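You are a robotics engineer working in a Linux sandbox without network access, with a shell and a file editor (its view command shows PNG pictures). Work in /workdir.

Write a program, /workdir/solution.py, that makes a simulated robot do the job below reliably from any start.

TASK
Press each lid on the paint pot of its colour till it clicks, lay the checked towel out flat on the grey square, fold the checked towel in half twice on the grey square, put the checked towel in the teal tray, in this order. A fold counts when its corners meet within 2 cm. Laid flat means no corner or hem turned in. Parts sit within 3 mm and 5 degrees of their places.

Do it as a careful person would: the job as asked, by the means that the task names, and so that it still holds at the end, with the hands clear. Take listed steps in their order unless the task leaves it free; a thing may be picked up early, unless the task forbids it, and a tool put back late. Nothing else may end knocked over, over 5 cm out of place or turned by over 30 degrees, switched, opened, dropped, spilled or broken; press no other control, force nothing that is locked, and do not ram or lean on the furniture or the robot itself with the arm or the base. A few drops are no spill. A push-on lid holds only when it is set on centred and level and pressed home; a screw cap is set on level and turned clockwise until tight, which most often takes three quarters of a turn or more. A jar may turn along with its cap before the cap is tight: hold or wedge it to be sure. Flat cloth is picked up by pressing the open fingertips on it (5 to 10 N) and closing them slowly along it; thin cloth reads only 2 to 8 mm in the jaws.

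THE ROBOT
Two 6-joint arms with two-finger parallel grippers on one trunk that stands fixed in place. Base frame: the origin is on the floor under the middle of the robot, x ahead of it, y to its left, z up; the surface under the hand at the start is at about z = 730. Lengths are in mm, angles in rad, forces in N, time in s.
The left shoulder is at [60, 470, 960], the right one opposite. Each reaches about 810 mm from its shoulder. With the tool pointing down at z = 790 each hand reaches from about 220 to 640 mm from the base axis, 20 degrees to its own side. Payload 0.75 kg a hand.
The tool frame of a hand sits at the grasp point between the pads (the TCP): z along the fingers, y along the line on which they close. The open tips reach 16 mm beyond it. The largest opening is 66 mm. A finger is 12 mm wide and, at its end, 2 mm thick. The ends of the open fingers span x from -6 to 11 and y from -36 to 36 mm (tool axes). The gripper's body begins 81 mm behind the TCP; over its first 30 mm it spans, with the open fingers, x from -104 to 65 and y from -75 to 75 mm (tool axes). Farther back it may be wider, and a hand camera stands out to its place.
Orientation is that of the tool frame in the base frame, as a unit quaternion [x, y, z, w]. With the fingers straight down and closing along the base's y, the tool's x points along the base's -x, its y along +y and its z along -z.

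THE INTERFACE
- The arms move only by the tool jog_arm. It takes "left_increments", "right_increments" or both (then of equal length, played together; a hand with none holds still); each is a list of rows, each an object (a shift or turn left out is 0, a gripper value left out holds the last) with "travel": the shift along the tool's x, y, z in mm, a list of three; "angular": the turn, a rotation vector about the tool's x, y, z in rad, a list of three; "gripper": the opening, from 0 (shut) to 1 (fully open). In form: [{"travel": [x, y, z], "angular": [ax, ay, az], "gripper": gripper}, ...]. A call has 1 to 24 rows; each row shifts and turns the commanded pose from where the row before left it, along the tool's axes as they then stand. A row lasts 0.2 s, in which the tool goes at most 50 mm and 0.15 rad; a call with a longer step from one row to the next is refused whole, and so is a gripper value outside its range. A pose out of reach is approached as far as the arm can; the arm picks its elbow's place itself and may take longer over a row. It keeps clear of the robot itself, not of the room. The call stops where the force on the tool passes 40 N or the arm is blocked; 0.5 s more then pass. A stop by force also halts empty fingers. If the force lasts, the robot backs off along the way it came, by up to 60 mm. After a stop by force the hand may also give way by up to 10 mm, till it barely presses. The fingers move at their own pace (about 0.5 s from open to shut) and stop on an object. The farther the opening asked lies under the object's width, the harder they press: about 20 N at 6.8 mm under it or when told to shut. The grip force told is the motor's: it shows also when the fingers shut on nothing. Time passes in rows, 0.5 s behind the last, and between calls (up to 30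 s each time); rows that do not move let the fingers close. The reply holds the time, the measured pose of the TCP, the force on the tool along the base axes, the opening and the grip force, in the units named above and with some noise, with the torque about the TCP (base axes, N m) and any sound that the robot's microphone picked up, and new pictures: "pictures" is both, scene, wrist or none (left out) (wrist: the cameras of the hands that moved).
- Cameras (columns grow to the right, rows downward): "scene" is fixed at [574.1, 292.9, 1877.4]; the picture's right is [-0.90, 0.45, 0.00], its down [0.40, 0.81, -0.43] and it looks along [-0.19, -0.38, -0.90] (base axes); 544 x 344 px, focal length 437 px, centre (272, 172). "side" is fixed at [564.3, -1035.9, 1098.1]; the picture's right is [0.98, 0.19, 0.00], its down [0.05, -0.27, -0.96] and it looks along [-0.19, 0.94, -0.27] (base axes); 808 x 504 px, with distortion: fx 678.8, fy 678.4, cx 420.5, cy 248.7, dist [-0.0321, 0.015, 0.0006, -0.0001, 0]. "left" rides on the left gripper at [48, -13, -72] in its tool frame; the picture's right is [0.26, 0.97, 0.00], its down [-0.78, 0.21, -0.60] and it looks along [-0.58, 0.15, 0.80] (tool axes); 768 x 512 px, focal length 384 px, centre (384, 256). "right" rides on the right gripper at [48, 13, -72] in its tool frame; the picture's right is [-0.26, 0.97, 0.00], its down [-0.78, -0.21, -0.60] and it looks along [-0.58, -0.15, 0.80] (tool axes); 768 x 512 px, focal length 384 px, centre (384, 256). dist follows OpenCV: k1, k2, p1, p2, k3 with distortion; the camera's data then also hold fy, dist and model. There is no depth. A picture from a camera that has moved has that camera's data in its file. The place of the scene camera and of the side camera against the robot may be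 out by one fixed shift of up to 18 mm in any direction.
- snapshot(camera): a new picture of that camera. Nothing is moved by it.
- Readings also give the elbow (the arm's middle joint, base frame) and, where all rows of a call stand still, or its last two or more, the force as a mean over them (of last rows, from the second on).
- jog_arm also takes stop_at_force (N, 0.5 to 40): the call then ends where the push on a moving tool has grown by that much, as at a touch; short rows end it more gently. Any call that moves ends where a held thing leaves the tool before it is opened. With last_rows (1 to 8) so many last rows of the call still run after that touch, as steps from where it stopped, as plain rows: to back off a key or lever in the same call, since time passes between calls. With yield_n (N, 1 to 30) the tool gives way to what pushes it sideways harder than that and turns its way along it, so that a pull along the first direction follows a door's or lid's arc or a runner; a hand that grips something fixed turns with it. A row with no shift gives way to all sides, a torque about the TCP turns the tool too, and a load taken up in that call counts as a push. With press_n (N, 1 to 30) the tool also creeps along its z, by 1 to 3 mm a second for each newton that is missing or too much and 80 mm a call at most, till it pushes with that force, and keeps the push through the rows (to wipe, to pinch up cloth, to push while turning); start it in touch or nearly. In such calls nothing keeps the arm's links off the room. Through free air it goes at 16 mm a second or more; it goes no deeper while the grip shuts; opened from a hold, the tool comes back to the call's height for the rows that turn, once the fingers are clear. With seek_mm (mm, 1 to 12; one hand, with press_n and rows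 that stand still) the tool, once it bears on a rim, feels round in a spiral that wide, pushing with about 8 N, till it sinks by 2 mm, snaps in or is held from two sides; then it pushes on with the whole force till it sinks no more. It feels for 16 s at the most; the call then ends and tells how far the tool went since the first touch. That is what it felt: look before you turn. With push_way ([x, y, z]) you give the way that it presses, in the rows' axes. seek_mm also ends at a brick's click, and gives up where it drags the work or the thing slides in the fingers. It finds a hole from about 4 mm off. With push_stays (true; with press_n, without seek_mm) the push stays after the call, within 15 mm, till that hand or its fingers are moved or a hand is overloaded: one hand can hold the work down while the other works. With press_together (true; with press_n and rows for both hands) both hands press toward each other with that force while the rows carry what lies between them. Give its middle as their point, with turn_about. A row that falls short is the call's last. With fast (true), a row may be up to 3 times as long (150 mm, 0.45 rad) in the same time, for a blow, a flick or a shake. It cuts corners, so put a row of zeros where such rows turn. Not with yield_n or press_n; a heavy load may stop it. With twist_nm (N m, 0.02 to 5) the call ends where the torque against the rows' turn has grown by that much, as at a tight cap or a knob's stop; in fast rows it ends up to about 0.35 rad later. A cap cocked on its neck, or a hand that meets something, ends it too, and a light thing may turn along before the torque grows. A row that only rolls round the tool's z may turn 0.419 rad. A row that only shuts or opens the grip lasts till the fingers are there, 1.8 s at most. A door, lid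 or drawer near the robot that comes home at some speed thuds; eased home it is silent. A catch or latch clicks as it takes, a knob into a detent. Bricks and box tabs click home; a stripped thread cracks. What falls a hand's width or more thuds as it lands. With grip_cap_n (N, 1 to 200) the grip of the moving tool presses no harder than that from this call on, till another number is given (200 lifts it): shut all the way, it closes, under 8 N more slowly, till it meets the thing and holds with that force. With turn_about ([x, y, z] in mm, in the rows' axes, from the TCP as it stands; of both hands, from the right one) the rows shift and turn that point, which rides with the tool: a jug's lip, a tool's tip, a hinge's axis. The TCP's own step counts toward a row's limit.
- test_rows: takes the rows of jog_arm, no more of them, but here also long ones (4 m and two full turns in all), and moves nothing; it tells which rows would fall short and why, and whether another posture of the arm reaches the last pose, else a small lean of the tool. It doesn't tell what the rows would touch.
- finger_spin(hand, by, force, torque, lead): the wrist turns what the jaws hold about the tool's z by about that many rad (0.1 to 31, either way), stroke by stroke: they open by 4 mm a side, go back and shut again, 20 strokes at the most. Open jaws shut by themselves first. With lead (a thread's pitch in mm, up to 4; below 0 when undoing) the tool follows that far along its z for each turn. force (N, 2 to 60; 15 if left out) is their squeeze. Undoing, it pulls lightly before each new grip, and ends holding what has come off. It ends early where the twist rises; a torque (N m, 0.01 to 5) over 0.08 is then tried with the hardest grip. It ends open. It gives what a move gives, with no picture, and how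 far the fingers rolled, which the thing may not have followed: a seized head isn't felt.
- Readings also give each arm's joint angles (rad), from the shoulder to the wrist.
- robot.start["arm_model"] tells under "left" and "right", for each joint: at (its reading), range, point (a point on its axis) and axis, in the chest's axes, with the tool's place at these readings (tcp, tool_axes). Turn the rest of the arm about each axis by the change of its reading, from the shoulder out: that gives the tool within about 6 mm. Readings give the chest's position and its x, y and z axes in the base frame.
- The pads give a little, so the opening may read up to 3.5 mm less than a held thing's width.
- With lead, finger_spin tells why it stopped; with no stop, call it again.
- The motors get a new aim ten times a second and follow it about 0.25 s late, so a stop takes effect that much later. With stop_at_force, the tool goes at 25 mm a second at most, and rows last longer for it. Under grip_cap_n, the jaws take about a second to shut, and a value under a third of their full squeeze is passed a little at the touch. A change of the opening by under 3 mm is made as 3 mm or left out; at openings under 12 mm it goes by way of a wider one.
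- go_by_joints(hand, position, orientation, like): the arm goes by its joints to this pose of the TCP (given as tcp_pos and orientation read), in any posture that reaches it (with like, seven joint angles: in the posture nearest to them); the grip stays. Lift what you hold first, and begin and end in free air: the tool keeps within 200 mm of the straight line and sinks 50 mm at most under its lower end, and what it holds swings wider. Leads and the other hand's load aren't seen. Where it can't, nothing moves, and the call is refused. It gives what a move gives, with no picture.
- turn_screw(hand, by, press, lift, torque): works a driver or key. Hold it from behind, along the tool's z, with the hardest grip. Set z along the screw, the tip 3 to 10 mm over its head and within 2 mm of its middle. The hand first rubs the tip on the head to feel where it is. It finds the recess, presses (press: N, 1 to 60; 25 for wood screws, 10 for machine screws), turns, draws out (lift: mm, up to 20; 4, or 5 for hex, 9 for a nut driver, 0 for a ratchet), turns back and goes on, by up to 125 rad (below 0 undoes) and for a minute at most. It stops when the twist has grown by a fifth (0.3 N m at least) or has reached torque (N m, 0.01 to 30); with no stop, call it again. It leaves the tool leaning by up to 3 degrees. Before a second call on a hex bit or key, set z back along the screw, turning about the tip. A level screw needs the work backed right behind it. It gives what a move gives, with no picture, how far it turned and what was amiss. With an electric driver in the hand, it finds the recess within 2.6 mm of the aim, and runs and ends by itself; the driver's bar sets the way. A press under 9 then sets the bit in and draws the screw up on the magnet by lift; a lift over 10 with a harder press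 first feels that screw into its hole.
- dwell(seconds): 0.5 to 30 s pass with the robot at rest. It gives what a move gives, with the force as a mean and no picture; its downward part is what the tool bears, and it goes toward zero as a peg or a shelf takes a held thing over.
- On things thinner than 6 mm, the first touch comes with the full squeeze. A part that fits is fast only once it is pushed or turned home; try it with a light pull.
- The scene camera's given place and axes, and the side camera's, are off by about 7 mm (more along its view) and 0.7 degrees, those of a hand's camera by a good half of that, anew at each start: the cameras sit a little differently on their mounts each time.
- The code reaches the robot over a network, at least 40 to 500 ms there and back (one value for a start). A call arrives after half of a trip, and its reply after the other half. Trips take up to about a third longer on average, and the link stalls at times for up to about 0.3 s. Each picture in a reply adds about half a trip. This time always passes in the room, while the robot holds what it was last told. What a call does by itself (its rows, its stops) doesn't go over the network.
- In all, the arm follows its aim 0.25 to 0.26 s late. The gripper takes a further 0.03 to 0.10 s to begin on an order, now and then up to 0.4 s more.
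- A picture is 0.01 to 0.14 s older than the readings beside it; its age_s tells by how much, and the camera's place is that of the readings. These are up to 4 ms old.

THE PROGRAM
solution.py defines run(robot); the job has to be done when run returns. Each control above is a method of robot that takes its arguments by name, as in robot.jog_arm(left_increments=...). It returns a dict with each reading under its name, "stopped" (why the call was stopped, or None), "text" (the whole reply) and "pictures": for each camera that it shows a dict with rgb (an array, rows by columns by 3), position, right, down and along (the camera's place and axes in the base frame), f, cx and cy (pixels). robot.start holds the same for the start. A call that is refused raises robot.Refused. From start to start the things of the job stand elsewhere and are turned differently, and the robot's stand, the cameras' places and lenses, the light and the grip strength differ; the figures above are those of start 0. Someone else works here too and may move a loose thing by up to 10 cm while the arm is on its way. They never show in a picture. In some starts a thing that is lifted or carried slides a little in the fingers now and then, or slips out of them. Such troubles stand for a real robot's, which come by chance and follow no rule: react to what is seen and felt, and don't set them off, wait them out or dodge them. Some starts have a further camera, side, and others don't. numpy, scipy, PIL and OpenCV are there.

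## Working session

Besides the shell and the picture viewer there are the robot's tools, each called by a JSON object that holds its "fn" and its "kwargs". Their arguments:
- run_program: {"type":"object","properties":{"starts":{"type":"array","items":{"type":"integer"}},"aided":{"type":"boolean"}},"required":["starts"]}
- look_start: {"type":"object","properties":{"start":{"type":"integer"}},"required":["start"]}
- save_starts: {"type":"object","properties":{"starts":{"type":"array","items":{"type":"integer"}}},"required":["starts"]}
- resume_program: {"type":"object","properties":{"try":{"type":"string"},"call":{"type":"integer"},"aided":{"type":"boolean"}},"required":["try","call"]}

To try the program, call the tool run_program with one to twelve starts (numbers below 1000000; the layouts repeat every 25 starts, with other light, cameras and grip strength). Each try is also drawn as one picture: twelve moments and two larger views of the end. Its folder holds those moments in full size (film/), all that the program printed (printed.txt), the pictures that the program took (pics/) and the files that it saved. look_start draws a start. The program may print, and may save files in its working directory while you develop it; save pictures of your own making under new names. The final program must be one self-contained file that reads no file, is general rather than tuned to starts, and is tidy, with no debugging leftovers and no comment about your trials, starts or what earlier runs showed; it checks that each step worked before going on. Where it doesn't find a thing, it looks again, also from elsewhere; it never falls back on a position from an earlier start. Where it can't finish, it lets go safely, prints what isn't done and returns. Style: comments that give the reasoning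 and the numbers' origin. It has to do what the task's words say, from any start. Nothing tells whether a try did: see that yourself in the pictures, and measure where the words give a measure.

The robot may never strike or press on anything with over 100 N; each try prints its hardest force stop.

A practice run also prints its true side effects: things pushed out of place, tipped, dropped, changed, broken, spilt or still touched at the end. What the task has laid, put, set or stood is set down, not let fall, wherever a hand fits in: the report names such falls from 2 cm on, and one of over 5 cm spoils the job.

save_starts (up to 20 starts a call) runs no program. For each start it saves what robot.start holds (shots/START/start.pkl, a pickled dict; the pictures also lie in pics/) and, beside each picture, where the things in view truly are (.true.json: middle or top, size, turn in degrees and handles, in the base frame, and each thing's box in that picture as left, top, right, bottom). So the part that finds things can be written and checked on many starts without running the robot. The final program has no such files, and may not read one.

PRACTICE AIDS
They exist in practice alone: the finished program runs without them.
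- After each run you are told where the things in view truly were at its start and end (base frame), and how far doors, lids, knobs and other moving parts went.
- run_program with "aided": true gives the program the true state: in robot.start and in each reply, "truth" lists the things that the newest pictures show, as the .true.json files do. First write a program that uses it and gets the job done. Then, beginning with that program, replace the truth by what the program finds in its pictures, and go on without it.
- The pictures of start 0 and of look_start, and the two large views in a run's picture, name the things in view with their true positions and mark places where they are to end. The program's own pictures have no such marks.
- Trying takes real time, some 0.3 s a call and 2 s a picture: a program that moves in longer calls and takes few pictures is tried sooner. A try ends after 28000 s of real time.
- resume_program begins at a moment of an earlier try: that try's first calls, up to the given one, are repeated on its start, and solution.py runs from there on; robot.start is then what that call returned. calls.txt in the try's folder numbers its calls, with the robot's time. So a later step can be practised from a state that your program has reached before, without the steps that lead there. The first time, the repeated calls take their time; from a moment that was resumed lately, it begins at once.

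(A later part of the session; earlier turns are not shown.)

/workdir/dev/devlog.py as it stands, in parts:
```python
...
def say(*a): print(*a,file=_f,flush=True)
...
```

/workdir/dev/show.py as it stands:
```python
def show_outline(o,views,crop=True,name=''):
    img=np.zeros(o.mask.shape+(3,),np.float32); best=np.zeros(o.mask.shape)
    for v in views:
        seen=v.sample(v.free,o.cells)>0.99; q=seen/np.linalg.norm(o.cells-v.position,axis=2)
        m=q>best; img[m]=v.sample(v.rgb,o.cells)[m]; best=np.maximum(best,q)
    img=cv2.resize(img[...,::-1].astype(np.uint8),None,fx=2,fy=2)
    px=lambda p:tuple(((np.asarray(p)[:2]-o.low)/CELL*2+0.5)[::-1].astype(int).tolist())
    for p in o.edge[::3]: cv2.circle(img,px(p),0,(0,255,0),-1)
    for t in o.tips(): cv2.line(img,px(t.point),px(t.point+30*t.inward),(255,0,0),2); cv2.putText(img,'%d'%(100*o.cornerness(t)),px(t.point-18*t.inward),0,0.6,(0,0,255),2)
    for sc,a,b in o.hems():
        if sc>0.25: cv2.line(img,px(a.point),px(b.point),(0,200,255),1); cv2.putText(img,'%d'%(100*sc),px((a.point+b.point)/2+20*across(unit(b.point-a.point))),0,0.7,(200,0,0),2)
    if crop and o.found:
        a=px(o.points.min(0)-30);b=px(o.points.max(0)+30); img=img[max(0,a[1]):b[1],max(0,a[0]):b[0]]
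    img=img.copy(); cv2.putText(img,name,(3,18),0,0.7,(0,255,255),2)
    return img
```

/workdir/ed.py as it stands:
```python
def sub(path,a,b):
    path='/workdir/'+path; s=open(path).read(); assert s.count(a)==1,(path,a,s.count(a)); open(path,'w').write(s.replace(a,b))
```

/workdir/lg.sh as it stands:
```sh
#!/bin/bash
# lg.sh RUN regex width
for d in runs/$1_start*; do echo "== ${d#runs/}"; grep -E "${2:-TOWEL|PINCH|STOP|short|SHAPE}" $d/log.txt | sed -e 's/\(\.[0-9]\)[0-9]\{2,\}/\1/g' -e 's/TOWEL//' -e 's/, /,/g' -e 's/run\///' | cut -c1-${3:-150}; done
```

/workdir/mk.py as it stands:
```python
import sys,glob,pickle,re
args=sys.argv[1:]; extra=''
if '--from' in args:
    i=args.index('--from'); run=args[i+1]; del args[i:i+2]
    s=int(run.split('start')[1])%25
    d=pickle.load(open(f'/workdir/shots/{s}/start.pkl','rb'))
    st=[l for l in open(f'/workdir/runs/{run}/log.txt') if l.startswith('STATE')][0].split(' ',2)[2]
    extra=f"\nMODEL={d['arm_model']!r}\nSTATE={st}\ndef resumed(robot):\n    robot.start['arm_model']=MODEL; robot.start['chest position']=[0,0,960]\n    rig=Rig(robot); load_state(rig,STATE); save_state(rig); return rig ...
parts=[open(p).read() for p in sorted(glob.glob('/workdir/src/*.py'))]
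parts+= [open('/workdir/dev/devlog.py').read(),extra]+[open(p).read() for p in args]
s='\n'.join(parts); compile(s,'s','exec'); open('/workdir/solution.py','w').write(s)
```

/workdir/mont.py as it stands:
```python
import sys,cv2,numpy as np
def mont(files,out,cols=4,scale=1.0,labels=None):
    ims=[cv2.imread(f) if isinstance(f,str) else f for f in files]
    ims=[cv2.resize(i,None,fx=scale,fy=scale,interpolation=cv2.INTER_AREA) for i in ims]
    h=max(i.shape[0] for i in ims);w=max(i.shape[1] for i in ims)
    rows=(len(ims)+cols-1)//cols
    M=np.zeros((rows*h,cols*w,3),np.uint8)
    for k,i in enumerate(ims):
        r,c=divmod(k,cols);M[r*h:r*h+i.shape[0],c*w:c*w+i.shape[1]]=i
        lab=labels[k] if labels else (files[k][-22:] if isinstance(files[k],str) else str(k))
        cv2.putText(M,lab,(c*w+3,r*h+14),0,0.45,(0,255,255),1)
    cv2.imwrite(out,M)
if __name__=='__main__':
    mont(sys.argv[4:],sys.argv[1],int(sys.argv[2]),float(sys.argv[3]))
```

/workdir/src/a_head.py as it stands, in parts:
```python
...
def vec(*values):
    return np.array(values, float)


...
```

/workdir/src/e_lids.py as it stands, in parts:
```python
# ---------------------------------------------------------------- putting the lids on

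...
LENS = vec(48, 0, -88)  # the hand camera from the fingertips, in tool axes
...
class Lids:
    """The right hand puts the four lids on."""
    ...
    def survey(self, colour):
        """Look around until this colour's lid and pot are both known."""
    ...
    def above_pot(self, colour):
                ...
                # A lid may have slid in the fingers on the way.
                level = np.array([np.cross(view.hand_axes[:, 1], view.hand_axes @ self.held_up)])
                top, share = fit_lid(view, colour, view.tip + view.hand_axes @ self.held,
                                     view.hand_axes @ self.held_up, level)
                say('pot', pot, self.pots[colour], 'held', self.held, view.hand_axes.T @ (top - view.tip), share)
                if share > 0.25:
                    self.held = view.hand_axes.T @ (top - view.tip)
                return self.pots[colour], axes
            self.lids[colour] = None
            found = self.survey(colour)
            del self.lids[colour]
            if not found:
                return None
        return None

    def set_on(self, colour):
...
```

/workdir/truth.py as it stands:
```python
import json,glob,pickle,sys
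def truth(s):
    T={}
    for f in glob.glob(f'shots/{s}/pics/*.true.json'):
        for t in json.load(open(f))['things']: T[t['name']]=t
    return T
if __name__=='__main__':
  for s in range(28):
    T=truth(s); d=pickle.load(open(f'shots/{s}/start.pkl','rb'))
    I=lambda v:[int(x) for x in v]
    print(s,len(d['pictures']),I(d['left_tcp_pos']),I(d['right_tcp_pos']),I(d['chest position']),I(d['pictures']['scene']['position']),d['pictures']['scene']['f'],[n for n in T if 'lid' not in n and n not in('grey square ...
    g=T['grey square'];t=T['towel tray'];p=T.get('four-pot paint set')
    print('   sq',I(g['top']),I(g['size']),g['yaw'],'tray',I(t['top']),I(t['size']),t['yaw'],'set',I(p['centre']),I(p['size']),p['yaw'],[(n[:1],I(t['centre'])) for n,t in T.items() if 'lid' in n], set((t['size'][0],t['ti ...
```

```bash
cd /workdir; grep -v "^cal\|calibrate" runs/069_start1/log.txt | sed -n 1,36p | cut -c1-170; ./lg.sh 069 '^touch' | cut -c1-40 | awk '/==/{printf "\n%s",$0;n=0;next} n++<4{printf " %s",$0}'
```

```text
STATE 24 {'corner': [228.72, -89.95], 'scene': [234.0, -88.0], 'left': [0.00746, -0.00394, 0.00027, 0.00209, 0.00439, -0.02225, 0.00095, 0.00467, 0.00062, 3.13096, -2.731
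#25 fetch/survey/travel r t=58/92 [ 456.8 -317.2 1029.9] roll -0.3 lean 1 F [ 0  0 -2] w 66.0 0.0 
#26 survey/look/look r t=58/95 [ 456.8 -317.4 1030.7] roll -0.4 lean 1 F [ 1  0 -3] w 66.0 0.0 
#27 fetch/survey/travel r t=61/99 [ 462.7 -460.9 1030.7] roll -0.0 lean 0 F [6 0 3] w 66.0 0.0 
#28 survey/look/look r t=62/101 [ 462.5 -461.9 1030.8] roll 0.0 lean 1 F [6 3 2] w 66.0 0.0 
#29 fetch/survey/travel r t=66/107 [ 347.4 -391.3 1010. ] roll -0.4 lean 1 F [5 1 0] w 66.0 0.1 
#30 survey/look/look r t=67/110 [ 346.4 -391.2 1009.5] roll -0.4 lean 1 F [5 0 2] w 66.0 0.0 
survey {'purple': array([ 302.9, -350.2,  741. ]), 'orange': array([ 464.2, -418.2,  741. ]), 'yellow': array([ 591.6, -450.3,  741. ]), 'blue': array([ 465.3, -237.8,  7
#31 run/fetch/travel r t=71/115 [ 465.6 -236.9  778.8] roll -0.3 lean 1 F [1 0 1] w 50.1 0.0 
#32 fetch/look/look r t=72/117 [ 465.8 -236.8  777.8] roll -0.3 lean 1 F [1 2 2] w 50.1 0.0 
lid blue [ 465.3 -237.8  741. ] [ 466.4 -238.   741. ]
#33 run/fetch r t=74/122 [ 465.2 -238.8  754.2] roll -0.1 lean 0 F [1 0 2] w 50.1 0.0 
#34 run/fetch r t=76/123 [ 465.4 -238.2  743.4] roll -0.0 lean 0 F [-1 -1  2] w 50.1 0.1 
#35 run/fetch r t=76/124 [ 466.2 -238.3  733. ] roll 0.0 lean 0 F [-5 -3  2] w 50.1 0.1 
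#36 run/fetch/grip r t=78/126 [ 468.  -237.8  732.7] roll 0.1 lean 0 F [-2  0  3] w 33.0 24.2 
#37 set_on/above_pot/travel r t=82/132 [ 290.7 -480.8  812.8] roll 1.0 lean 1 F [2 1 1] w 33.0 24.0 
#38 above_pot/look/look r t=82/134 [ 290.5 -480.9  812.7] roll 1.0 lean 1 F [2 1 1] w 33.0 24.0 
#39 above_pot/survey/travel r t=86/141 [ 461.4 -320.1 1027.7] roll -0.1 lean 1 F [-5 -3 -2] w 33.0 24.1 
#40 survey/look/look r t=87/143 [ 461.9 -319.9 1028.1] roll -0.2 lean 1 F [-6 -3 -2] w 33.0 24.1 
#41 above_pot/survey/travel r t=90/148 [ 457.  -458.9 1029.4] roll -0.1 lean 1 F [6 0 2] w 33.0 23.8 
#42 survey/look/look r t=91/150 [ 456.8 -459.7 1029.5] roll -0.1 lean 1 F [6 1 2] w 33.0 24.0 
survey {'purple': array([ 303. , -350.1,  741. ]), 'orange': array([ 464. , -418.4,  741. ]), 'yellow': array([ 589.9, -450.4,  741. ]), 'blue': None} {'yellow': array([ 
#43 set_on/above_pot/travel r t=96/160 [ 296.  -485.1  811.6] roll 0.1 lean 1 F [0 0 2] w 33.0 24.1 
#44 above_pot/look/look r t=97/162 [ 295.7 -485.1  811.3] roll 0.2 lean 1 F [1 1 3] w 33.0 23.9 
#45 above_pot/survey/travel r t=101/172 [ 455.8 -320.8 1022.7] roll -0.6 lean 1 F [-6 -2 -3] w 33.0 24.0 
#46 survey/look/look r t=102/175 [ 456.3 -320.6 1023.4] roll -0.7 lean 1 F [-5 -2 -4] w 33.0 24.0 
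#47 above_pot/survey/travel r t=105/183 [ 456.8 -459.9 1031.7] roll 0.0 lean 0 F [7 0 3] w 33.0 23.9 
#48 survey/look/look r t=106/186 [ 456.7 -460.9 1031.6] roll 0.1 lean 0 F [5 1 2] w 33.0 24.0 
survey {'purple': array([ 303.1, -349.7,  741. ]), 'orange': array([ 464.2, -418.2,  741. ]), 'yellow': array([ 589.9, -450.2,  741. ]), 'blue': None} {'yellow': array([ 
#49 set_on/above_pot/travel r t=111/196 [ 295.6 -482.7  814.4] roll -0.1 lean 1 F [0 0 3] w 33.0 23.8 
#50 above_pot/look/look r t=112/200 [ 295.2 -483.   813.7] roll -0.1 lean 1 F [0 0 2] w 33.0 24.0 
#51 above_pot/survey/travel r t=116/210 [ 462.2 -319.9 1023.3] roll -0.4 lean 0 F [-5 -2 -3] w 33.0 23.9 
#52 survey/look/look r t=117/212 [ 462.9 -319.3 1023.3] roll -0.4 lean 0 F [-6 -3 -3] w 33.0 24.1 
#53 above_pot/survey/travel r t=120/218 [ 456.  -458.5 1031.9] roll 0.0 lean 0 F [6 1 2] w 33.0 24.4 
#54 survey/look/look r t=121/221 [ 455.6 -459.  1031.7] roll -0.1 lean 0 F [5 1 2] w 33.0 23.9 
survey {'purple': array([ 303.5, -349.8,  741. ]), 'orange': array([ 464.2, -418.2,  741. ]), 'yellow': array([ 589.8, -450.4,  741. ]), 'blue': None} {'yellow': array([ 

== 069_start0
== 069_start1
== 069_start12
== 069_start17
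== 069_start19
== 069_start2
== 069_start22
== 069_start23
== 069_start24
== 069_start4
== 069_start7
== 069_start8
```

```bash
cd /workdir && cat lib.py | head -40; python3 - <<'E'
import pickle,cv2,glob
from mont import mont
ims=[]
for s in (1,8,12):
    n=[l for l in open(f'runs/069_start{s}/log.txt') if 'above_pot/look' in l][0].split()[0][1:]
    d=pickle.load(open(f'runs/069_start{s}/v{int(n):03d}_right.pkl','rb')); ims.append(cv2.imdecode(d['png'],1))
mont(ims,'tmp/m.png',3,0.55,['1','8','12'])
E
```

```text
import glob,pickle,os,numpy as np,cv2
for _p in sorted(glob.glob('/workdir/src/*.py')): exec(compile(open(_p).read(),_p,'exec'))
np.set_printoptions(precision=1,suppress=True,linewidth=220)
say=print
def trace(*a): pass
from mont import mont
from truth import truth
def start(s): return pickle.load(open(f'/workdir/shots/{s}/start.pkl','rb'))
def loadview(f):
    d=pickle.load(open(f,'rb'));rgb=cv2.imdecode(d['png'],1)[...,::-1].copy()
    v=View(dict(rgb=rgb,f=383.7,cx=384,cy=256,position=d['position'],right=d['axes'][:,0],down=d['axes'][:,1],along=d['axes'][:,2]))
    v.free=np.unpackbits(d['free']).reshape(rgb.shape[:2])>0
    for k in('tip','hand_axes','width','reading','corner','truth'): setattr(v,k,d[k])
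    return v
exec(open('/workdir/dev/show.py').read())

def outlines(run,key=None,nth=0):
    """(name, Outline) for each outline of a run, or the nth after each log line with key."""
    import re
    for d in sorted(glob.glob(f'/workdir/runs/{run}*')):
        if not os.path.exists(d+'/log.txt'): continue
        vs={int(re.search(r'v(\d+)_',f).group(1)):f for f in glob.glob(d+'/v*.pkl')}; looks=[]; want=-1 if key else 0
        for l in open(d+'/log.txt'):
            if key and re.search(key,l): want=nth
            if '/look ' in l:
                n=int(l.split()[0][1:]); looks=looks+[n] if 'view_of' in l else []
            if l.startswith('OUTLINE'):
                if want==0:
                    views=[loadview(vs[n]) for n in looks if n in vs]
                    if views: o=Outline(views,views[0].corner); o.corner=views[0].corner; yield d[14:]+':'+l.split()[1],o
                if key: want-=1
                looks=[]
def sheet(ims,cols,f='/workdir/tmp/m.png',scale=1):
    ims=[cv2.resize(i,None,fx=scale,fy=scale,interpolation=cv2.INTER_AREA) for i in ims]; rows=[]
    for k in range(0,len(ims),cols):
        h=max(i.shape[0] for i in ims[k:k+cols]); rows.append(np.hstack([np.pad(i,((0,h-i.shape[0]),(0,4),(0,0))) for i in ims[k:k+cols]]))
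    w=max(r.shape[1] for r in rows); cv2.imwrite(f,np.vstack([np.pad(r,((0,2),(0,w-r.shape[1]),(0,0))) for r in rows]))
```

View /workdir/tmp/m.png

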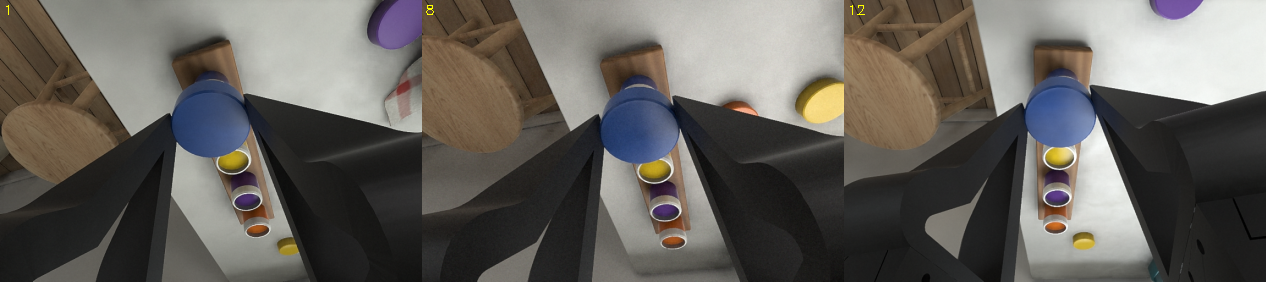

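```bash
cd /workdir && python3 - <<'E'
import re,difflib,glob
a=open(glob.glob('runs/014_*/solution.py')[0]).read(); a=a[a.index('# ---------------------------------------------------------------- putting the lids on'):a.index('import pickle')]
b=open('src/e_lids.py').read()
print(''.join(l for l in difflib.unified_diff(a.splitlines(1),b.splitlines(1),n=1))[:7000])
E
grep -n "left the tool\|STOP\|heard" runs/069_start{2,7,19,22,0}/log.txt | cut -c1-200
```

```text
--- 
+++ 
@@ -3,2 +3,3 @@
 SEATED = RIM_Z + 4.5  # the top of a lid that is home
+LENS = vec(48, 0, -88)  # the hand camera from the fingertips, in tool axes
 # Where the right hand looks for lids and pots: x and y from the square's corner, height, yaw.
@@ -6,8 +7,2 @@
             (230, -80, 300, -80), (280, -100, 280, 0), (100, -330, 200, -40), (280, -400, 200, 60)]
-
-
-def stripes_in(rgb, white):
-    """The towel's red checks; where only warp or weft is red they are pale."""
-    hue, chroma = hue_chroma(rgb, white)
-    return (abs(wrap(hue - 2)) < 11) & (chroma > 0.17 * (rgb / white).max(2)) & (chroma > 0.05)
 
@@ -21,2 +16,3 @@
         self.lids, self.pots, self.closed = {}, {}, []
+        self.source = None  # the hand's pose where it took the lid that it holds
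 
@@ -27,3 +23,3 @@
                     break
-                self.put_back()
+                self.let_go()
             else:
@@ -51,5 +47,6 @@
 
-    def grasp_axes(self, top, clutter=lambda yaw: 0.0):
-        """The most upright hand that has room at a lid; it leans only so that both tips stay level."""
+    def grasp_axes(self, top, pot, clutter=lambda yaw: 0.0):
+        """The most upright hand that has room at a lid and reaches its pot; both tips stay level."""
         tip, options = at(top, TABLE + 4), []
+        needed = self.arm.lean_for(pot, stretch=EASY_STRETCH)
         for off in range(-165, 166, 15):
@@ -58,5 +55,6 @@
                 hull = tip + HULL @ tool(yaw, lean).T
-                bumps = sum(norm(point[:2] - pot[:2]) < 40 for point in hull[hull[:, 2] < SEATED + 8]
-                            for pot in self.pots.values())
-                options.append((abs(off) / 15 + 2 * abs(lean) + clutter(yaw) + 100 * bumps, tool(yaw, lean)))
+                bumps = sum(norm(point[:2] - other[:2]) < 40 for point in hull[hull[:, 2] < SEATED + 8]
+                            for other in self.pots.values())
+                cost = abs(off) / 15 + 2 * abs(lean) + 4 * max(0, needed - abs(lean)) + clutter(yaw) + 100 * bumps
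+                options.append((cost, tool(yaw, lean)))
         return self.rig.best_axes(self.arm, tip, options)
@@ -92,3 +90,3 @@
         top = self.lids.pop(colour)
-        axes = self.grasp_axes(top)
+        axes = self.grasp_axes(top, self.pots[colour])
         for attempt in range(3):
@@ -102,3 +100,3 @@
             if moved > 15:
-                axes = self.grasp_axes(top)
+                axes = self.grasp_axes(top, self.pots[colour])
                 continue
@@ -107,3 +105,3 @@
                 return False
-            better = self.grasp_axes(top, clutter)
+            better = self.grasp_axes(top, self.pots[colour], clutter)
             if attempt == 2 or norm(rotvec(axes.T @ better)) < 0.1:
@@ -117,3 +115,3 @@
                 return False
-        rig.grip([arm], 0)
+        rig.grip([arm], 0, grip_cap_n=200)
         tip, axes = arm.pose()
@@ -127,6 +125,6 @@
 
-    def put_back(self):
+    def let_go(self):
         """After a failure: a lid still in the fingers goes back where it lay."""
         rig, arm = self.rig, self.arm
-        if self.holding():
+        if self.source is not None and self.holding():
             tip, axes = self.source
@@ -147,4 +145,6 @@
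             axes = rig.best_axes(arm, at(pot, SEATED - 7), options)
-            beyond = at(unit(-axes[:2, 0]) * 14, 0)
-            rig.travel(arm, at(pot, SEATED + 36) + beyond, axes, height=SEATED + 40, step=35)
+            # The pot goes on the camera's line of sight that passes just outside the held lid.
+            lens, sight = axes @ LENS, axes @ (vec(-14, 0, 40) - LENS)
+            tip = pot - lens + sight * (40 + lens[2]) / sight[2]
+            rig.travel(arm, tip, axes, height=SEATED + 40, step=35)
             view = self.look()
@@ -210,4 +210,3 @@
             if self.rig.snaps == snaps:
-                self.rig.jog({self.arm: [{}] * 6}, press_n=force, push_way=(self.arm.read_axes.T @ -UP).tolist())
-
-
+                self.rig.press(self.arm, [{}] * 6, force)
+

runs/069_start2/log.txt:70:#52 above_pot/survey/travel r t=120/201 [ 460.  -307.9 1024.4] roll -0.2 lean 1 F [0 1 0] w 0.0 25.7 STOP  the held thing left the tool; the commanded heard: thud
runs/069_start7/log.txt:105:#83 above_pot/survey/travel r t=193/414 [ 452.9 -355.5  990.8] roll -0.0 lean 1 F [-1  0  0] w 0.0 26.2 STOP  the held thing left the tool; the commanded heard: thud
runs/069_start7/log.txt:141:#114 above_pot/survey/travel r t=265/561 [ 460.6 -452.8 1029.6] roll 0.2 lean 1 F [1 0 0] w 0.0 26.2 STOP  the held thing left the tool; the commanded heard: thud
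runs/069_start7/log.txt:186:#152 run/let_go r t=352/723 [ 246.4 -422.7  733.3] roll -0.1 lean 6 F [0 1 8] w 33.2 33.1 STOP  the force on the tool changed by as much as
runs/069_start7/log.txt:227:#187 run/let_go r t=434/878 [ 245.9 -423.6  736. ] roll 0.1 lean 7 F [0 0 7] w 32.8 32.8 STOP  the force on the tool changed by as much as
runs/069_start7/log.txt:268:#222 run/let_go r t=515/1033 [ 244.7 -423.6  732.8] roll 0.1 lean 7 F [1 0 7] w 32.8 32.9 STOP  the force on the tool changed by as much as
runs/069_start19/log.txt:73:#56 run/let_go r t=135/252 [ 254.2 -391.1  735.7] roll -0.3 lean 1 F [0 1 8] w 32.9 32.8 STOP  the force on the tool changed by as much as
runs/069_start19/log.txt:116:#93 run/let_go r t=228/451 [ 256.8 -391.9  737.6] roll 0.0 lean 0 F [0 3 6] w 32.8 33.1 STOP  the force on the tool changed by as much as
runs/069_start19/log.txt:158:#129 run/let_go/travel r t=317/649 [ 266.6 -390.9  800.2] roll -0.2 lean 1 F [2 0 1] w 0.0 20.8 STOP  the held thing left the tool; the commanded heard: thud
runs/069_start19/log.txt:159:#130 run/let_go r t=321/652 [ 259.4 -391.5  740.4] roll -0.1 lean 1 F [-1  0 13] w 0.0 20.2 STOP  the force on the tool changed by as much as
runs/069_start19/log.txt:202:#167 run/let_go r t=408/819 [ 275.  -391.6  735.7] roll -0.2 lean 0 F [1 3 6] w 32.9 32.9 STOP  the force on the tool changed by as much as
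runs/069_start19/log.txt:223:#185 set_on/above_pot/travel r t=446/889 [ 465.  -372.4  936.9] roll 0.1 lean 0 F [1 0 2] w 0.0 25.7 STOP  the held thing left the tool; the commanded heard: thud
runs/069_start22/log.txt:79:#60 run/let_go r t=143/256 [ 346.3 -404.3  739. ] roll 0.3 lean 0 F [0 1 5] w 32.9 32.9 STOP  the force on the tool changed by as much as
runs/069_start22/log.txt:123:#97 run/let_go r t=241/449 [ 355.9 -407.2  736.6] roll -0.4 lean 0 F [1 0 7] w 33.1 33.1 STOP  the force on the tool changed by as much as
runs/069_start22/log.txt:213:#173 run/let_go r t=426/789 [ 363.6 -401.3  752. ] roll -0.5 lean 1 F [2 1 1] w 0.0 24.2 STOP  the held thing left the tool; the commanded
runs/069_start22/log.txt:257:#210 run/let_go r t=514/954 [ 372.7 -390.5  737.8] roll 0.2 lean 0 F [-1  0  3] w 32.8 32.1 STOP  the force on the tool changed by as much as
runs/069_start22/log.txt:301:#247 run/let_go r t=603/1117 [ 373.2 -389.   736.3] roll 0.2 lean 0 F [0 0 2] w 33.1 32.1 STOP  the force on the tool changed by as much as
runs/069_start0/log.txt:71:#54 run/let_go r t=141/239 [ 268.1 -397.4  733.4] roll -0.4 lean 1 F [-2  0 10] w 33.3 20.0 STOP  the force on the tool changed by as much as
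```

```bash
cd /workdir && python3 - <<'E'
from ed import sub
f='src/e_lids.py'
sub(f,"vec(-14, 0, 40) - LENS","vec(14, 0, 40) - LENS")
sub(f,'''            self.lids[colour] = None
            found = self.survey(colour)
            del self.lids[colour]
            if not found:
                return None
        return None
''','''            if colour not in self.pots:  # the pots have been moved: search for them with an empty hand
                self.pots.clear()
                return None
        return None
''')
E
cat > dev/both.py <<'E'
_lr=Lids.run
def lr(self):
    try: _lr(self)
    except Unfinished as e: say('LIDS FAILED',e); print('LIDS FAILED',e)
Lids.run=lr
E
python3 mk.py dev/both.py
```

```text
(no output)
```

{"fn": "run_program", "kwargs": {"starts": [0,1,2,7,8,12,17,19,23,24], "aided": true}}

```text
start 0: the program ran to its end; ended at 1150 s after 560 calls; force stops 0; side effects: none; picture: runs/070_start0/film.png
truly, at the start (base frame, mm): four-pot paint set middle [411.0, -517.0, 750.0], turned -90.0 degrees; blue paint lid middle [272.0, -402.0, 735.0], turned -98.0 degrees; yellow paint lid middle [425.0, -298.0, 735.0], turned 15.0 degrees; purple paint lid middle [397.0, -446.0, 735.0], turned -85.0 degrees; orange paint lid middle [451.0, -447.0, 735.0], turned 83.0 degrees; checked towel middle [320.0, -221.0, 747.0], its own corners [[232.0, -80.0, 749.0], [248.0, -161.0, 731.0], [428.0, -328.0, 731.0], [377.0, -182.0, 746.0]], 28% lying open; grey square top [430.0, 195.0, 730.0], turned -90.0 degrees; towel tray top [572.0, -260.0, 734.0], turned -90.0 degrees; teal tray middle [572.0, -260.0, 742.0], turned -90.0 degrees
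truly, at the end (base frame, mm): four-pot paint set middle [415.0, -521.0, 750.0], turned -90.0 degrees; blue paint lid middle [334.0, -521.0, 769.0], turned -125.0 degrees; yellow paint lid middle [388.0, -521.0, 769.0], turned -20.0 degrees; purple paint lid middle [442.0, -521.0, 769.0], turned -97.0 degrees; orange paint lid middle [496.0, -521.0, 769.0], turned 66.0 degrees; checked towel middle [416.0, 123.0, 736.0], its own corners [[267.0, 61.0, 731.0], [440.0, -81.0, 746.0], [291.0, 226.0, 731.0], [505.0, 336.0, 751.0]], 54% lying open; grey square top [430.0, 195.0, 730.0], turned -90.0 degrees; towel tray top [572.0, -260.0, 734.0], turned -90.0 degrees; yellow t-shirt middle [397.0, 599.0, 782.0], its own corners (two of the hem, then the upper outer ends) [[494.0, 630.0, 779.0], [491.0, 566.0, 785.0], [425.0, 544.0, 780.0], [418.0, 655.0, 780.0]], the middle of its top edge [496.0, 600.0, 777.0], 27% lying open; folded yellow t-shirt middle [415.0, 593.0, 760.0], turned -89.0 degrees; folded yellow t-shirt middle [410.0, 597.0, 740.0], turned -91.0 degrees; teal tray middle [572.0, -260.0, 742.0], turned -90.0 degrees
truly, parts that move: second window handle turns from 0 (shut) to 90 (open) degrees: 0 at the start, 0 to 0 on the way, 0 at the end
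Stopped, since the towel does not come out neatly. Not done: lay the towel flat; fold it in half; fold it again; put it in the tray.

start 1: the program ran to its end; ended at 995 s after 560 calls; force stops 0; side effects: none; picture: runs/070_start1/film.png
truly, at the start (base frame, mm): four-pot paint set middle [391.0, -479.0, 750.0], turned -90.0 degrees; blue paint lid middle [469.0, -233.0, 735.0], turned 13.0 degrees; yellow paint lid middle [595.0, -445.0, 735.0], turned 146.0 degrees; purple paint lid middle [307.0, -344.0, 735.0], turned -155.0 degrees; orange paint lid middle [468.0, -413.0, 735.0], turned -115.0 degrees; checked towel middle [331.0, -221.0, 753.0], its own corners [[260.0, -90.0, 731.0], [276.0, -141.0, 735.0], [401.0, -334.0, 735.0], [346.0, -191.0, 767.0]], 23% lying open; grey square top [480.0, 195.0, 730.0], turned -90.0 degrees; towel tray top [622.0, -260.0, 734.0], turned -90.0 degrees; teal tray middle [622.0, -260.0, 742.0], turned -90.0 degrees
truly, at the end (base frame, mm): four-pot paint set middle [394.0, -477.0, 750.0], turned -89.0 degrees; blue paint lid middle [313.0, -478.0, 769.0], turned -19.0 degrees; yellow paint lid middle [367.0, -477.0, 769.0], turned -158.0 degrees; purple paint lid middle [421.0, -476.0, 769.0], turned 177.0 degrees; orange paint lid middle [475.0, -476.0, 769.0], turned -168.0 degrees; checked towel middle [384.0, 110.0, 733.0], its own corners [[497.0, -99.0, 731.0], [254.0, -24.0, 731.0], [259.0, 308.0, 731.0], [525.0, 293.0, 740.0]], 87% lying open; grey square top [480.0, 195.0, 730.0], turned -90.0 degrees; towel tray top [622.0, -260.0, 734.0], turned -90.0 degrees; yellow t-shirt middle [447.0, 599.0, 782.0], its own corners (two of the hem, then the upper outer ends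) [[544.0, 630.0, 779.0], [541.0, 566.0, 785.0], [475.0, 544.0, 780.0], [468.0, 655.0, 780.0]], the middle of its top edge [546.0, 600.0, 777.0], 27% lying open; folded yellow t-shirt middle [465.0, 593.0, 760.0], turned -89.0 degrees; folded yellow t-shirt middle [460.0, 597.0, 740.0], turned -91.0 degrees; teal tray middle [622.0, -260.0, 742.0], turned -90.0 degrees
truly, parts that move: second window handle turns from 0 (shut) to 90 (open) degrees: 0 at the start, 0 to 0 on the way, 0 at the end
Stopped, since the towel does not come out neatly. Not done: lay the towel flat; fold it in half; fold it again; put it in the tray.

start 2: the program ran to its end; ended at 914 s after 531 calls; force stops 0; side effects: none; picture: runs/070_start2/film.png
truly, at the start (base frame, mm): four-pot paint set middle [375.0, -524.0, 750.0], turned -86.0 degrees; blue paint lid middle [330.0, -379.0, 735.0], turned -172.0 degrees; yellow paint lid middle [613.0, -474.0, 735.0], turned -150.0 degrees; purple paint lid middle [273.0, -434.0, 735.0], turned 169.0 degrees; orange paint lid middle [445.0, -455.0, 735.0], turned 79.0 degrees; checked towel middle [399.0, -216.0, 749.0], its own corners [[352.0, -99.0, 731.0], [325.0, -182.0, 731.0], [498.0, -315.0, 735.0], [427.0, -222.0, 786.0]], 24% lying open; grey square top [480.0, 195.0, 730.0], turned -90.0 degrees; towel tray top [588.0, -212.0, 734.0], turned -77.0 degrees; teal tray middle [588.0, -212.0, 742.0], turned -77.0 degrees
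truly, at the end (base frame, mm): four-pot paint set middle [377.0, -523.0, 750.0], turned -86.0 degrees; blue paint lid middle [297.0, -529.0, 769.0], turned 156.0 degrees; yellow paint lid middle [350.0, -525.0, 769.0], turned 66.0 degrees; purple paint lid middle [404.0, -522.0, 769.0], turned 165.0 degrees; orange paint lid middle [458.0, -518.0, 769.0], turned 114.0 degrees; checked towel middle [382.0, 128.0, 735.0], its own corners [[534.0, 309.0, 732.0], [303.0, 313.0, 731.0], [334.0, -56.0, 731.0], [470.0, -82.0, 731.0]], 76% lying open; grey square top [480.0, 195.0, 730.0], turned -90.0 degrees; towel tray top [590.0, -229.0, 734.0], turned -74.0 degrees; yellow t-shirt middle [447.0, 599.0, 782.0], its own corners (two of the hem, then the upper outer ends) [[544.0, 630.0, 779.0], [541.0, 565.0, 785.0], [475.0, 543.0, 780.0], [469.0, 655.0, 780.0]], the middle of its top edge [546.0, 600.0, 777.0], 27% lying open; folded yellow t-shirt middle [465.0, 593.0, 760.0], turned -89.0 degrees; folded yellow t-shirt middle [460.0, 597.0, 740.0], turned -91.0 degrees; teal tray middle [590.0, -229.0, 742.0], turned -74.0 degrees
Stopped, since the towel does not come out neatly. Not done: lay the towel flat; fold it in half; fold it again; put it in the tray.

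start 7: the program ran to its end; ended at 1132 s after 627 calls; force stops 0; side effects: none; picture: runs/070_start7/film.png
truly, at the start (base frame, mm): four-pot paint set middle [353.0, -509.0, 750.0], turned 84.0 degrees; blue paint lid middle [451.0, -340.0, 735.0], turned -171.0 degrees; yellow paint lid middle [591.0, -421.0, 735.0], turned -179.0 degrees; purple paint lid middle [278.0, -368.0, 735.0], turned -104.0 degrees; orange paint lid middle [537.0, -446.0, 735.0], turned -166.0 degrees; checked towel middle [414.0, -204.0, 753.0], its own corners [[381.0, -91.0, 735.0], [340.0, -146.0, 731.0], [488.0, -338.0, 746.0], [411.0, -164.0, 755.0]], 21% lying open; grey square top [480.0, 195.0, 730.0], turned -90.0 degrees; towel tray top [604.0, -170.0, 734.0], turned -86.0 degrees; teal tray middle [604.0, -170.0, 742.0], turned -86.0 degrees
truly, at the end (base frame, mm): four-pot paint set middle [345.0, -505.0, 750.0], turned 83.0 degrees; blue paint lid middle [426.0, -515.0, 769.0], turned 163.0 degrees; yellow paint lid middle [372.0, -509.0, 769.0], turned 108.0 degrees; purple paint lid middle [319.0, -502.0, 769.0], turned -136.0 degrees; orange paint lid middle [265.0, -496.0, 769.0], turned -176.0 degrees; checked towel middle [466.0, 161.0, 737.0], its own corners [[412.0, 292.0, 741.0], [479.0, 310.0, 745.0], [318.0, 26.0, 732.0], [535.0, -15.0, 731.0]], 49% lying open; grey square top [480.0, 195.0, 730.0], turned -90.0 degrees; towel tray top [606.0, -182.0, 734.0], turned -85.0 degrees; yellow t-shirt middle [447.0, 599.0, 782.0], its own corners (two of the hem, then the upper outer ends) [[544.0, 630.0, 779.0], [541.0, 565.0, 785.0], [475.0, 543.0, 780.0], [469.0, 655.0, 780.0]], the middle of its top edge [546.0, 600.0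, 777.0], 27% lying open; folded yellow t-shirt middle [465.0, 593.0, 760.0], turned -89.0 degrees; folded yellow t-shirt middle [460.0, 597.0, 740.0], turned -91.0 degrees
truly, parts that move: second window handle turns from 0 (shut) to 90 (open) degrees: 0 at the start, 0 to 0 on the way, 0 at the end
Stopped, since the towel does not come out neatly. Not done: lay the towel flat; fold it in half; fold it again; put it in the tray.

start 8: the program ran to its end; ended at 1078 s after 573 calls; force stops 0; side effects: none; picture: runs/070_start8/film.png
truly, at the start (base frame, mm): four-pot paint set middle [544.0, -447.0, 750.0], turned -88.0 degrees; blue paint lid middle [339.0, -495.0, 735.0], turned 86.0 degrees; yellow paint lid middle [502.0, -310.0, 735.0], turned 79.0 degrees; purple paint lid middle [357.0, -427.0, 735.0], turned -39.0 degrees; orange paint lid middle [508.0, -376.0, 735.0], turned 50.0 degrees; checked towel middle [386.0, -189.0, 748.0], its own corners [[302.0, -46.0, 733.0], [334.0, -117.0, 731.0], [462.0, -287.0, 731.0], [511.0, -155.0, 735.0]], 31% lying open; grey square top [530.0, 245.0, 730.0], turned -90.0 degrees; towel tray top [669.0, -220.0, 734.0], turned -91.0 degrees
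truly, at the end (base frame, mm): four-pot paint set middle [564.0, -445.0, 750.0], turned -88.0 degrees; blue paint lid middle [483.0, -448.0, 769.0], turned -174.0 degrees; yellow paint lid middle [537.0, -446.0, 769.0], turned 122.0 degrees; purple paint lid middle [591.0, -444.0, 769.0], turned -44.0 degrees; orange paint lid middle [645.0, -443.0, 769.0], turned -155.0 degrees; checked towel middle [528.0, 188.0, 735.0], its own corners [[576.0, -50.0, 742.0], [436.0, 124.0, 747.0], [593.0, 425.0, 733.0], [393.0, 249.0, 731.0]], 54% lying open; grey square top [530.0, 245.0, 730.0], turned -90.0 degrees; towel tray top [669.0, -220.0, 734.0], turned -91.0 degrees; yellow t-shirt middle [497.0, 649.0, 782.0], its own corners (two of the hem, then the upper outer ends) [[594.0, 680.0, 779.0], [591.0, 616.0, 785.0], [525.0, 594.0, 780.0], [518.0, 705.0, 780.0]], the middle of its top edge [596.0, 650.0, 777.0], 27% lying open; folded yellow t-shirt middle [515.0, 643.0, 760.0], turned -89.0 degrees; folded yellow t-shirt middle [510.0, 647.0, 740.0], turned -91.0 degrees; teal tray middle [669.0, -220.0, 742.0], turned -91.0 degrees
truly, parts that move: second window handle turns from 0 (shut) to 90 (open) degrees: 0 at the start, 0 to 0 on the way, 0 at the end
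Stopped, since the towel does not come out neatly. Not done: lay the towel flat; fold it in half; fold it again; put it in the tray.

start 12: the program ran to its end; ended at 1133 s after 598 calls; force stops 0; side effects: none; picture: runs/070_start12/film.png
truly, at the start (base frame, mm): four-pot paint set middle [407.0, -412.0, 750.0], turned -93.0 degrees; blue paint lid middle [276.0, -254.0, 735.0], turned -167.0 degrees; yellow paint lid middle [587.0, -374.0, 735.0], turned 3.0 degrees; purple paint lid middle [265.0, -330.0, 735.0], turned -83.0 degrees; orange paint lid middle [390.0, -330.0, 735.0], turned 174.0 degrees; checked towel middle [397.0, -138.0, 749.0], its own corners [[312.0, -3.0, 731.0], [325.0, -77.0, 731.0], [477.0, -234.0, 766.0], [524.0, -145.0, 735.0]], 26% lying open; grey square top [480.0, 295.0, 730.0], turned -90.0 degrees; towel tray top [600.0, -104.0, 734.0], turned -93.0 degrees; teal tray middle [600.0, -104.0, 742.0], turned -93.0 degrees
truly, at the end (base frame, mm): four-pot paint set middle [414.0, -410.0, 750.0], turned -93.0 degrees; blue paint lid middle [333.0, -406.0, 769.0], turned 161.0 degrees; yellow paint lid middle [387.0, -409.0, 769.0], turned -40.0 degrees; purple paint lid middle [441.0, -411.0, 769.0], turned -108.0 degrees; orange paint lid middle [495.0, -414.0, 769.0], turned 158.0 degrees; checked towel middle [350.0, 250.0, 737.0], its own corners [[444.0, 450.0, 740.0], [284.0, 389.0, 731.0], [269.0, 54.0, 748.0], [430.0, 70.0, 746.0]], 56% lying open; grey square top [480.0, 295.0, 730.0], turned -90.0 degrees; towel tray top [605.0, -130.0, 734.0], turned -89.0 degrees; yellow t-shirt middle [447.0, 699.0, 782.0], its own corners (two of the hem, then the upper outer ends) [[544.0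, 730.0, 779.0], [541.0, 666.0, 785.0], [475.0, 644.0, 780.0], [468.0, 755.0, 780.0]], the middle of its top edge [546.0, 700.0, 777.0], 27% lying open; folded yellow t-shirt middle [465.0, 693.0, 760.0], turned -89.0 degrees; folded yellow t-shirt middle [460.0, 697.0, 740.0], turned -91.0 degrees; teal tray middle [605.0, -130.0, 742.0], turned -89.0 degrees
Stopped, since the towel does not come out neatly. Not done: lay the towel flat; fold it in half; fold it again; put it in the tray.

start 17: the program ran to its end; ended at 983 s after 557 calls; force stops 0; side effects: none; picture: runs/070_start17/film.png
truly, at the start (base frame, mm): four-pot paint set middle [442.0, -465.0, 750.0], turned -89.0 degrees; blue paint lid middle [400.0, -359.0, 735.0], turned -155.0 degrees; yellow paint lid middle [497.0, -361.0, 735.0], turned -157.0 degrees; purple paint lid middle [627.0, -438.0, 735.0], turned -14.0 degrees; orange paint lid middle [515.0, -291.0, 735.0], turned 179.0 degrees; checked towel middle [466.0, -189.0, 752.0], its own corners [[375.0, -65.0, 742.0], [398.0, -132.0, 731.0], [563.0, -302.0, 757.0], [577.0, -128.0, 746.0]], 29% lying open; grey square top [530.0, 245.0, 730.0], turned -90.0 degrees; towel tray top [667.0, -243.0, 734.0], turned -89.0 degrees
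truly, at the end (base frame, mm): four-pot paint set middle [452.0, -465.0, 750.0], turned -89.0 degrees; blue paint lid middle [371.0, -466.0, 769.0], turned -171.0 degrees; yellow paint lid middle [425.0, -465.0, 769.0], turned -168.0 degrees; purple paint lid middle [479.0, -464.0, 769.0], turned -16.0 degrees; orange paint lid middle [533.0, -463.0, 769.0], turned 158.0 degrees; checked towel middle [428.0, 192.0, 735.0], its own corners [[504.0, 399.0, 731.0], [374.0, 367.0, 732.0], [312.0, -19.0, 736.0], [558.0, 45.0, 739.0]], 76% lying open; grey square top [530.0, 245.0, 730.0], turned -90.0 degrees; towel tray top [667.0, -243.0, 734.0], turned -89.0 degrees; yellow t-shirt middle [497.0, 649.0, 782.0], its own corners (two of the hem, then the upper outer ends) [[594.0, 680.0, 779.0], [591.0, 616.0, 785.0], [525.0, 594.0, 780.0], [518.0, 705.0, 780.0]], the middle of its top edge [596.0, 650.0, 777.0], 27% lying open; folded yellow t-shirt middle [515.0, 643.0, 760.0], turned -89.0 degrees; folded yellow t-shirt middle [510.0, 647.0, 740.0], turned -91.0 degrees; teal tray middle [667.0, -243.0, 742.0], turned -89.0 degrees
Stopped, since the towel does not come out neatly. Not done: lay the towel flat; fold it in half; fold it again; put it in the tray.

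start 19: the program ran to its end; ended at 1088 s after 593 calls; force stops 0; side effects: none; picture: runs/070_start19/film.png
truly, at the start (base frame, mm): four-pot paint set middle [422.0, -415.0, 750.0], turned 97.0 degrees; blue paint lid middle [265.0, -396.0, 735.0], turned -23.0 degrees; yellow paint lid middle [500.0, -303.0, 735.0], turned 83.0 degrees; purple paint lid middle [277.0, -300.0, 735.0], turned 163.0 degrees; orange paint lid middle [336.0, -336.0, 735.0], turned 75.0 degrees; checked towel middle [338.0, -115.0, 749.0], its own corners [[246.0, 4.0, 735.0], [278.0, -72.0, 731.0], [422.0, -219.0, 731.0], [455.0, -75.0, 734.0]], 27% lying open; grey square top [480.0, 295.0, 730.0], turned -90.0 degrees; towel tray top [588.0, -90.0, 734.0], turned -94.0 degrees; teal tray middle [588.0, -90.0, 742.0], turned -94.0 degrees
truly, at the end (base frame, mm): four-pot paint set middle [432.0, -413.0, 750.0], turned 97.0 degrees; blue paint lid middle [513.0, -403.0, 769.0], turned -36.0 degrees; yellow paint lid middle [459.0, -410.0, 769.0], turned 71.0 degrees; purple paint lid middle [406.0, -417.0, 769.0], turned 138.0 degrees; orange paint lid middle [352.0, -424.0, 769.0], turned 58.0 degrees; checked towel middle [326.0, 375.0, 742.0], its own corners [[312.0, 568.0, 731.0], [268.0, 401.0, 731.0], [228.0, 300.0, 741.0], [238.0, 205.0, 731.0]], 37% lying open; grey square top [480.0, 295.0, 730.0], turned -90.0 degrees; towel tray top [596.0, -115.0, 734.0], turned -92.0 degrees; yellow t-shirt middle [447.0, 699.0, 782.0], its own corners (two of the hem, then the upper outer ends) [[544.0, 730.0, 779.0], [541.0, 666.0, 785.0], [475.0, 644.0, 780.0], [468.0, 755.0, 780.0]], the middle of its top edge [546.0, 700.0, 777.0],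 27% lying open; folded yellow t-shirt middle [465.0, 693.0, 760.0], turned -89.0 degrees; folded yellow t-shirt middle [460.0, 697.0, 740.0], turned -91.0 degrees; teal tray middle [596.0, -115.0, 742.0], turned -92.0 degrees
truly, parts that move: second window handle turns from 0 (shut) to 90 (open) degrees: 0 at the start, 0 to 0 on the way, 0 at the end
Stopped, since the towel does not come out neatly. Not done: lay the towel flat; fold it in half; fold it again; put it in the tray.

start 23: the program ran to its end; ended at 997 s after 516 calls; force stops 0; side effects: none; picture: runs/070_start23/film.png
truly, at the start (base frame, mm): four-pot paint set middle [387.0, -367.0, 750.0], turned -105.0 degrees; blue paint lid middle [331.0, -265.0, 735.0], turned -172.0 degrees; yellow paint lid middle [540.0, -304.0, 735.0], turned 102.0 degrees; purple paint lid middle [342.0, -174.0, 735.0], turned 37.0 degrees; orange paint lid middle [596.0, -364.0, 735.0], turned 131.0 degrees; checked towel middle [367.0, -84.0, 749.0], its own corners [[272.0, 28.0, 731.0], [284.0, -21.0, 731.0], [474.0, -173.0, 731.0], [376.0, -51.0, 770.0]], 24% lying open; grey square top [530.0, 345.0, 730.0], turned -90.0 degrees; towel tray top [624.0, -70.0, 734.0], turned -79.0 degrees; teal tray middle [624.0, -70.0, 742.0], turned -79.0 degrees
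truly, at the end (base frame, mm): four-pot paint set middle [390.0, -365.0, 750.0], turned -104.0 degrees; blue paint lid middle [312.0, -345.0, 769.0], turned 178.0 degrees; yellow paint lid middle [364.0, -358.0, 769.0], turned 103.0 degrees; purple paint lid middle [416.0, -372.0, 769.0], turned 6.0 degrees; orange paint lid middle [468.0, -385.0, 769.0], turned 105.0 degrees; checked towel middle [414.0, 286.0, 735.0], its own corners [[393.0, 66.0, 731.0], [280.0, 161.0, 733.0], [395.0, 459.0, 740.0], [362.0, 438.0, 743.0]], 50% lying open; grey square top [530.0, 345.0, 730.0], turned -90.0 degrees; towel tray top [624.0, -70.0, 734.0], turned -79.0 degrees; yellow t-shirt middle [497.0, 749.0, 782.0], its own corners (two of the hem, then the upper outer ends) [[594.0, 780.0, 779.0], [591.0, 715.0, 785.0], [525.0, 693.0, 780.0], [519.0, 805.0, 780.0]], the middle of its top edge [596.0, 750.0, 777.0], 27% lying open; folded yellow t-shirt middle [515.0, 743.0, 760.0], turned -89.0 degrees; folded yellow t-shirt middle [510.0, 747.0, 740.0], turned -91.0 degrees; teal tray middle [624.0, -70.0, 742.0], turned -79.0 degrees
Stopped, since the towel does not come out neatly. Not done: lay the towel flat; fold it in half; fold it again; put it in the tray.

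start 24: the program ran to its end; ended at 1215 s after 569 calls; force stops 0; side effects: none; picture: runs/070_start24/film.png
truly, at the start (base frame, mm): four-pot paint set middle [503.0, -464.0, 750.0], turned -87.0 degrees; blue paint lid middle [405.0, -380.0, 735.0], turned 53.0 degrees; yellow paint lid middle [680.0, -406.0, 735.0], turned 15.0 degrees; purple paint lid middle [300.0, -290.0, 735.0], turned -74.0 degrees; orange paint lid middle [266.0, -386.0, 735.0], turned 135.0 degrees; checked towel middle [311.0, -143.0, 748.0], its own corners [[212.0, -44.0, 731.0], [255.0, -104.0, 731.0], [420.0, -222.0, 731.0], [313.0, -104.0, 741.0]], 22% lying open; grey square top [480.0, 245.0, 730.0], turned -90.0 degrees; towel tray top [569.0, -151.0, 734.0], turned -90.0 degrees; teal tray middle [569.0, -151.0, 742.0], turned -90.0 degrees
truly, at the end (base frame, mm): four-pot paint set middle [515.0, -467.0, 750.0], turned -87.0 degrees; blue paint lid middle [434.0, -471.0, 769.0], turned 39.0 degrees; yellow paint lid middle [488.0, -469.0, 769.0], turned -142.0 degrees; purple paint lid middle [542.0, -466.0, 769.0], turned -110.0 degrees; orange paint lid middle [596.0, -464.0, 769.0], turned 53.0 degrees; checked towel middle [377.0, 176.0, 738.0], its own corners [[271.0, 376.0, 739.0], [399.0, 336.0, 743.0], [472.0, -10.0, 731.0], [316.0, 9.0, 737.0]], 63% lying open; grey square top [480.0, 245.0, 730.0], turned -90.0 degrees; towel tray top [570.0, -172.0, 734.0], turned -87.0 degrees; yellow t-shirt middle [447.0, 649.0, 782.0], its own corners (two of the hem, then the upper outer ends) [[544.0, 680.0, 779.0], [541.0, 616.0, 785.0], [475.0, 594.0, 780.0], [468.0, 705.0, 780.0]], the middle of its top edge [546.0, 650.0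, 777.0], 27% lying open; folded yellow t-shirt middle [465.0, 643.0, 760.0], turned -89.0 degrees; folded yellow t-shirt middle [460.0, 647.0, 740.0], turned -91.0 degrees; teal tray middle [570.0, -172.0, 742.0], turned -87.0 degrees
truly, parts that move: second window handle turns from 0 (shut) to 90 (open) degrees: 0 at the start, 0 to 0 on the way, 0 at the end
Stopped, since the towel does not come out neatly. Not done: lay the towel flat; fold it in half; fold it again; put it in the tray.
```

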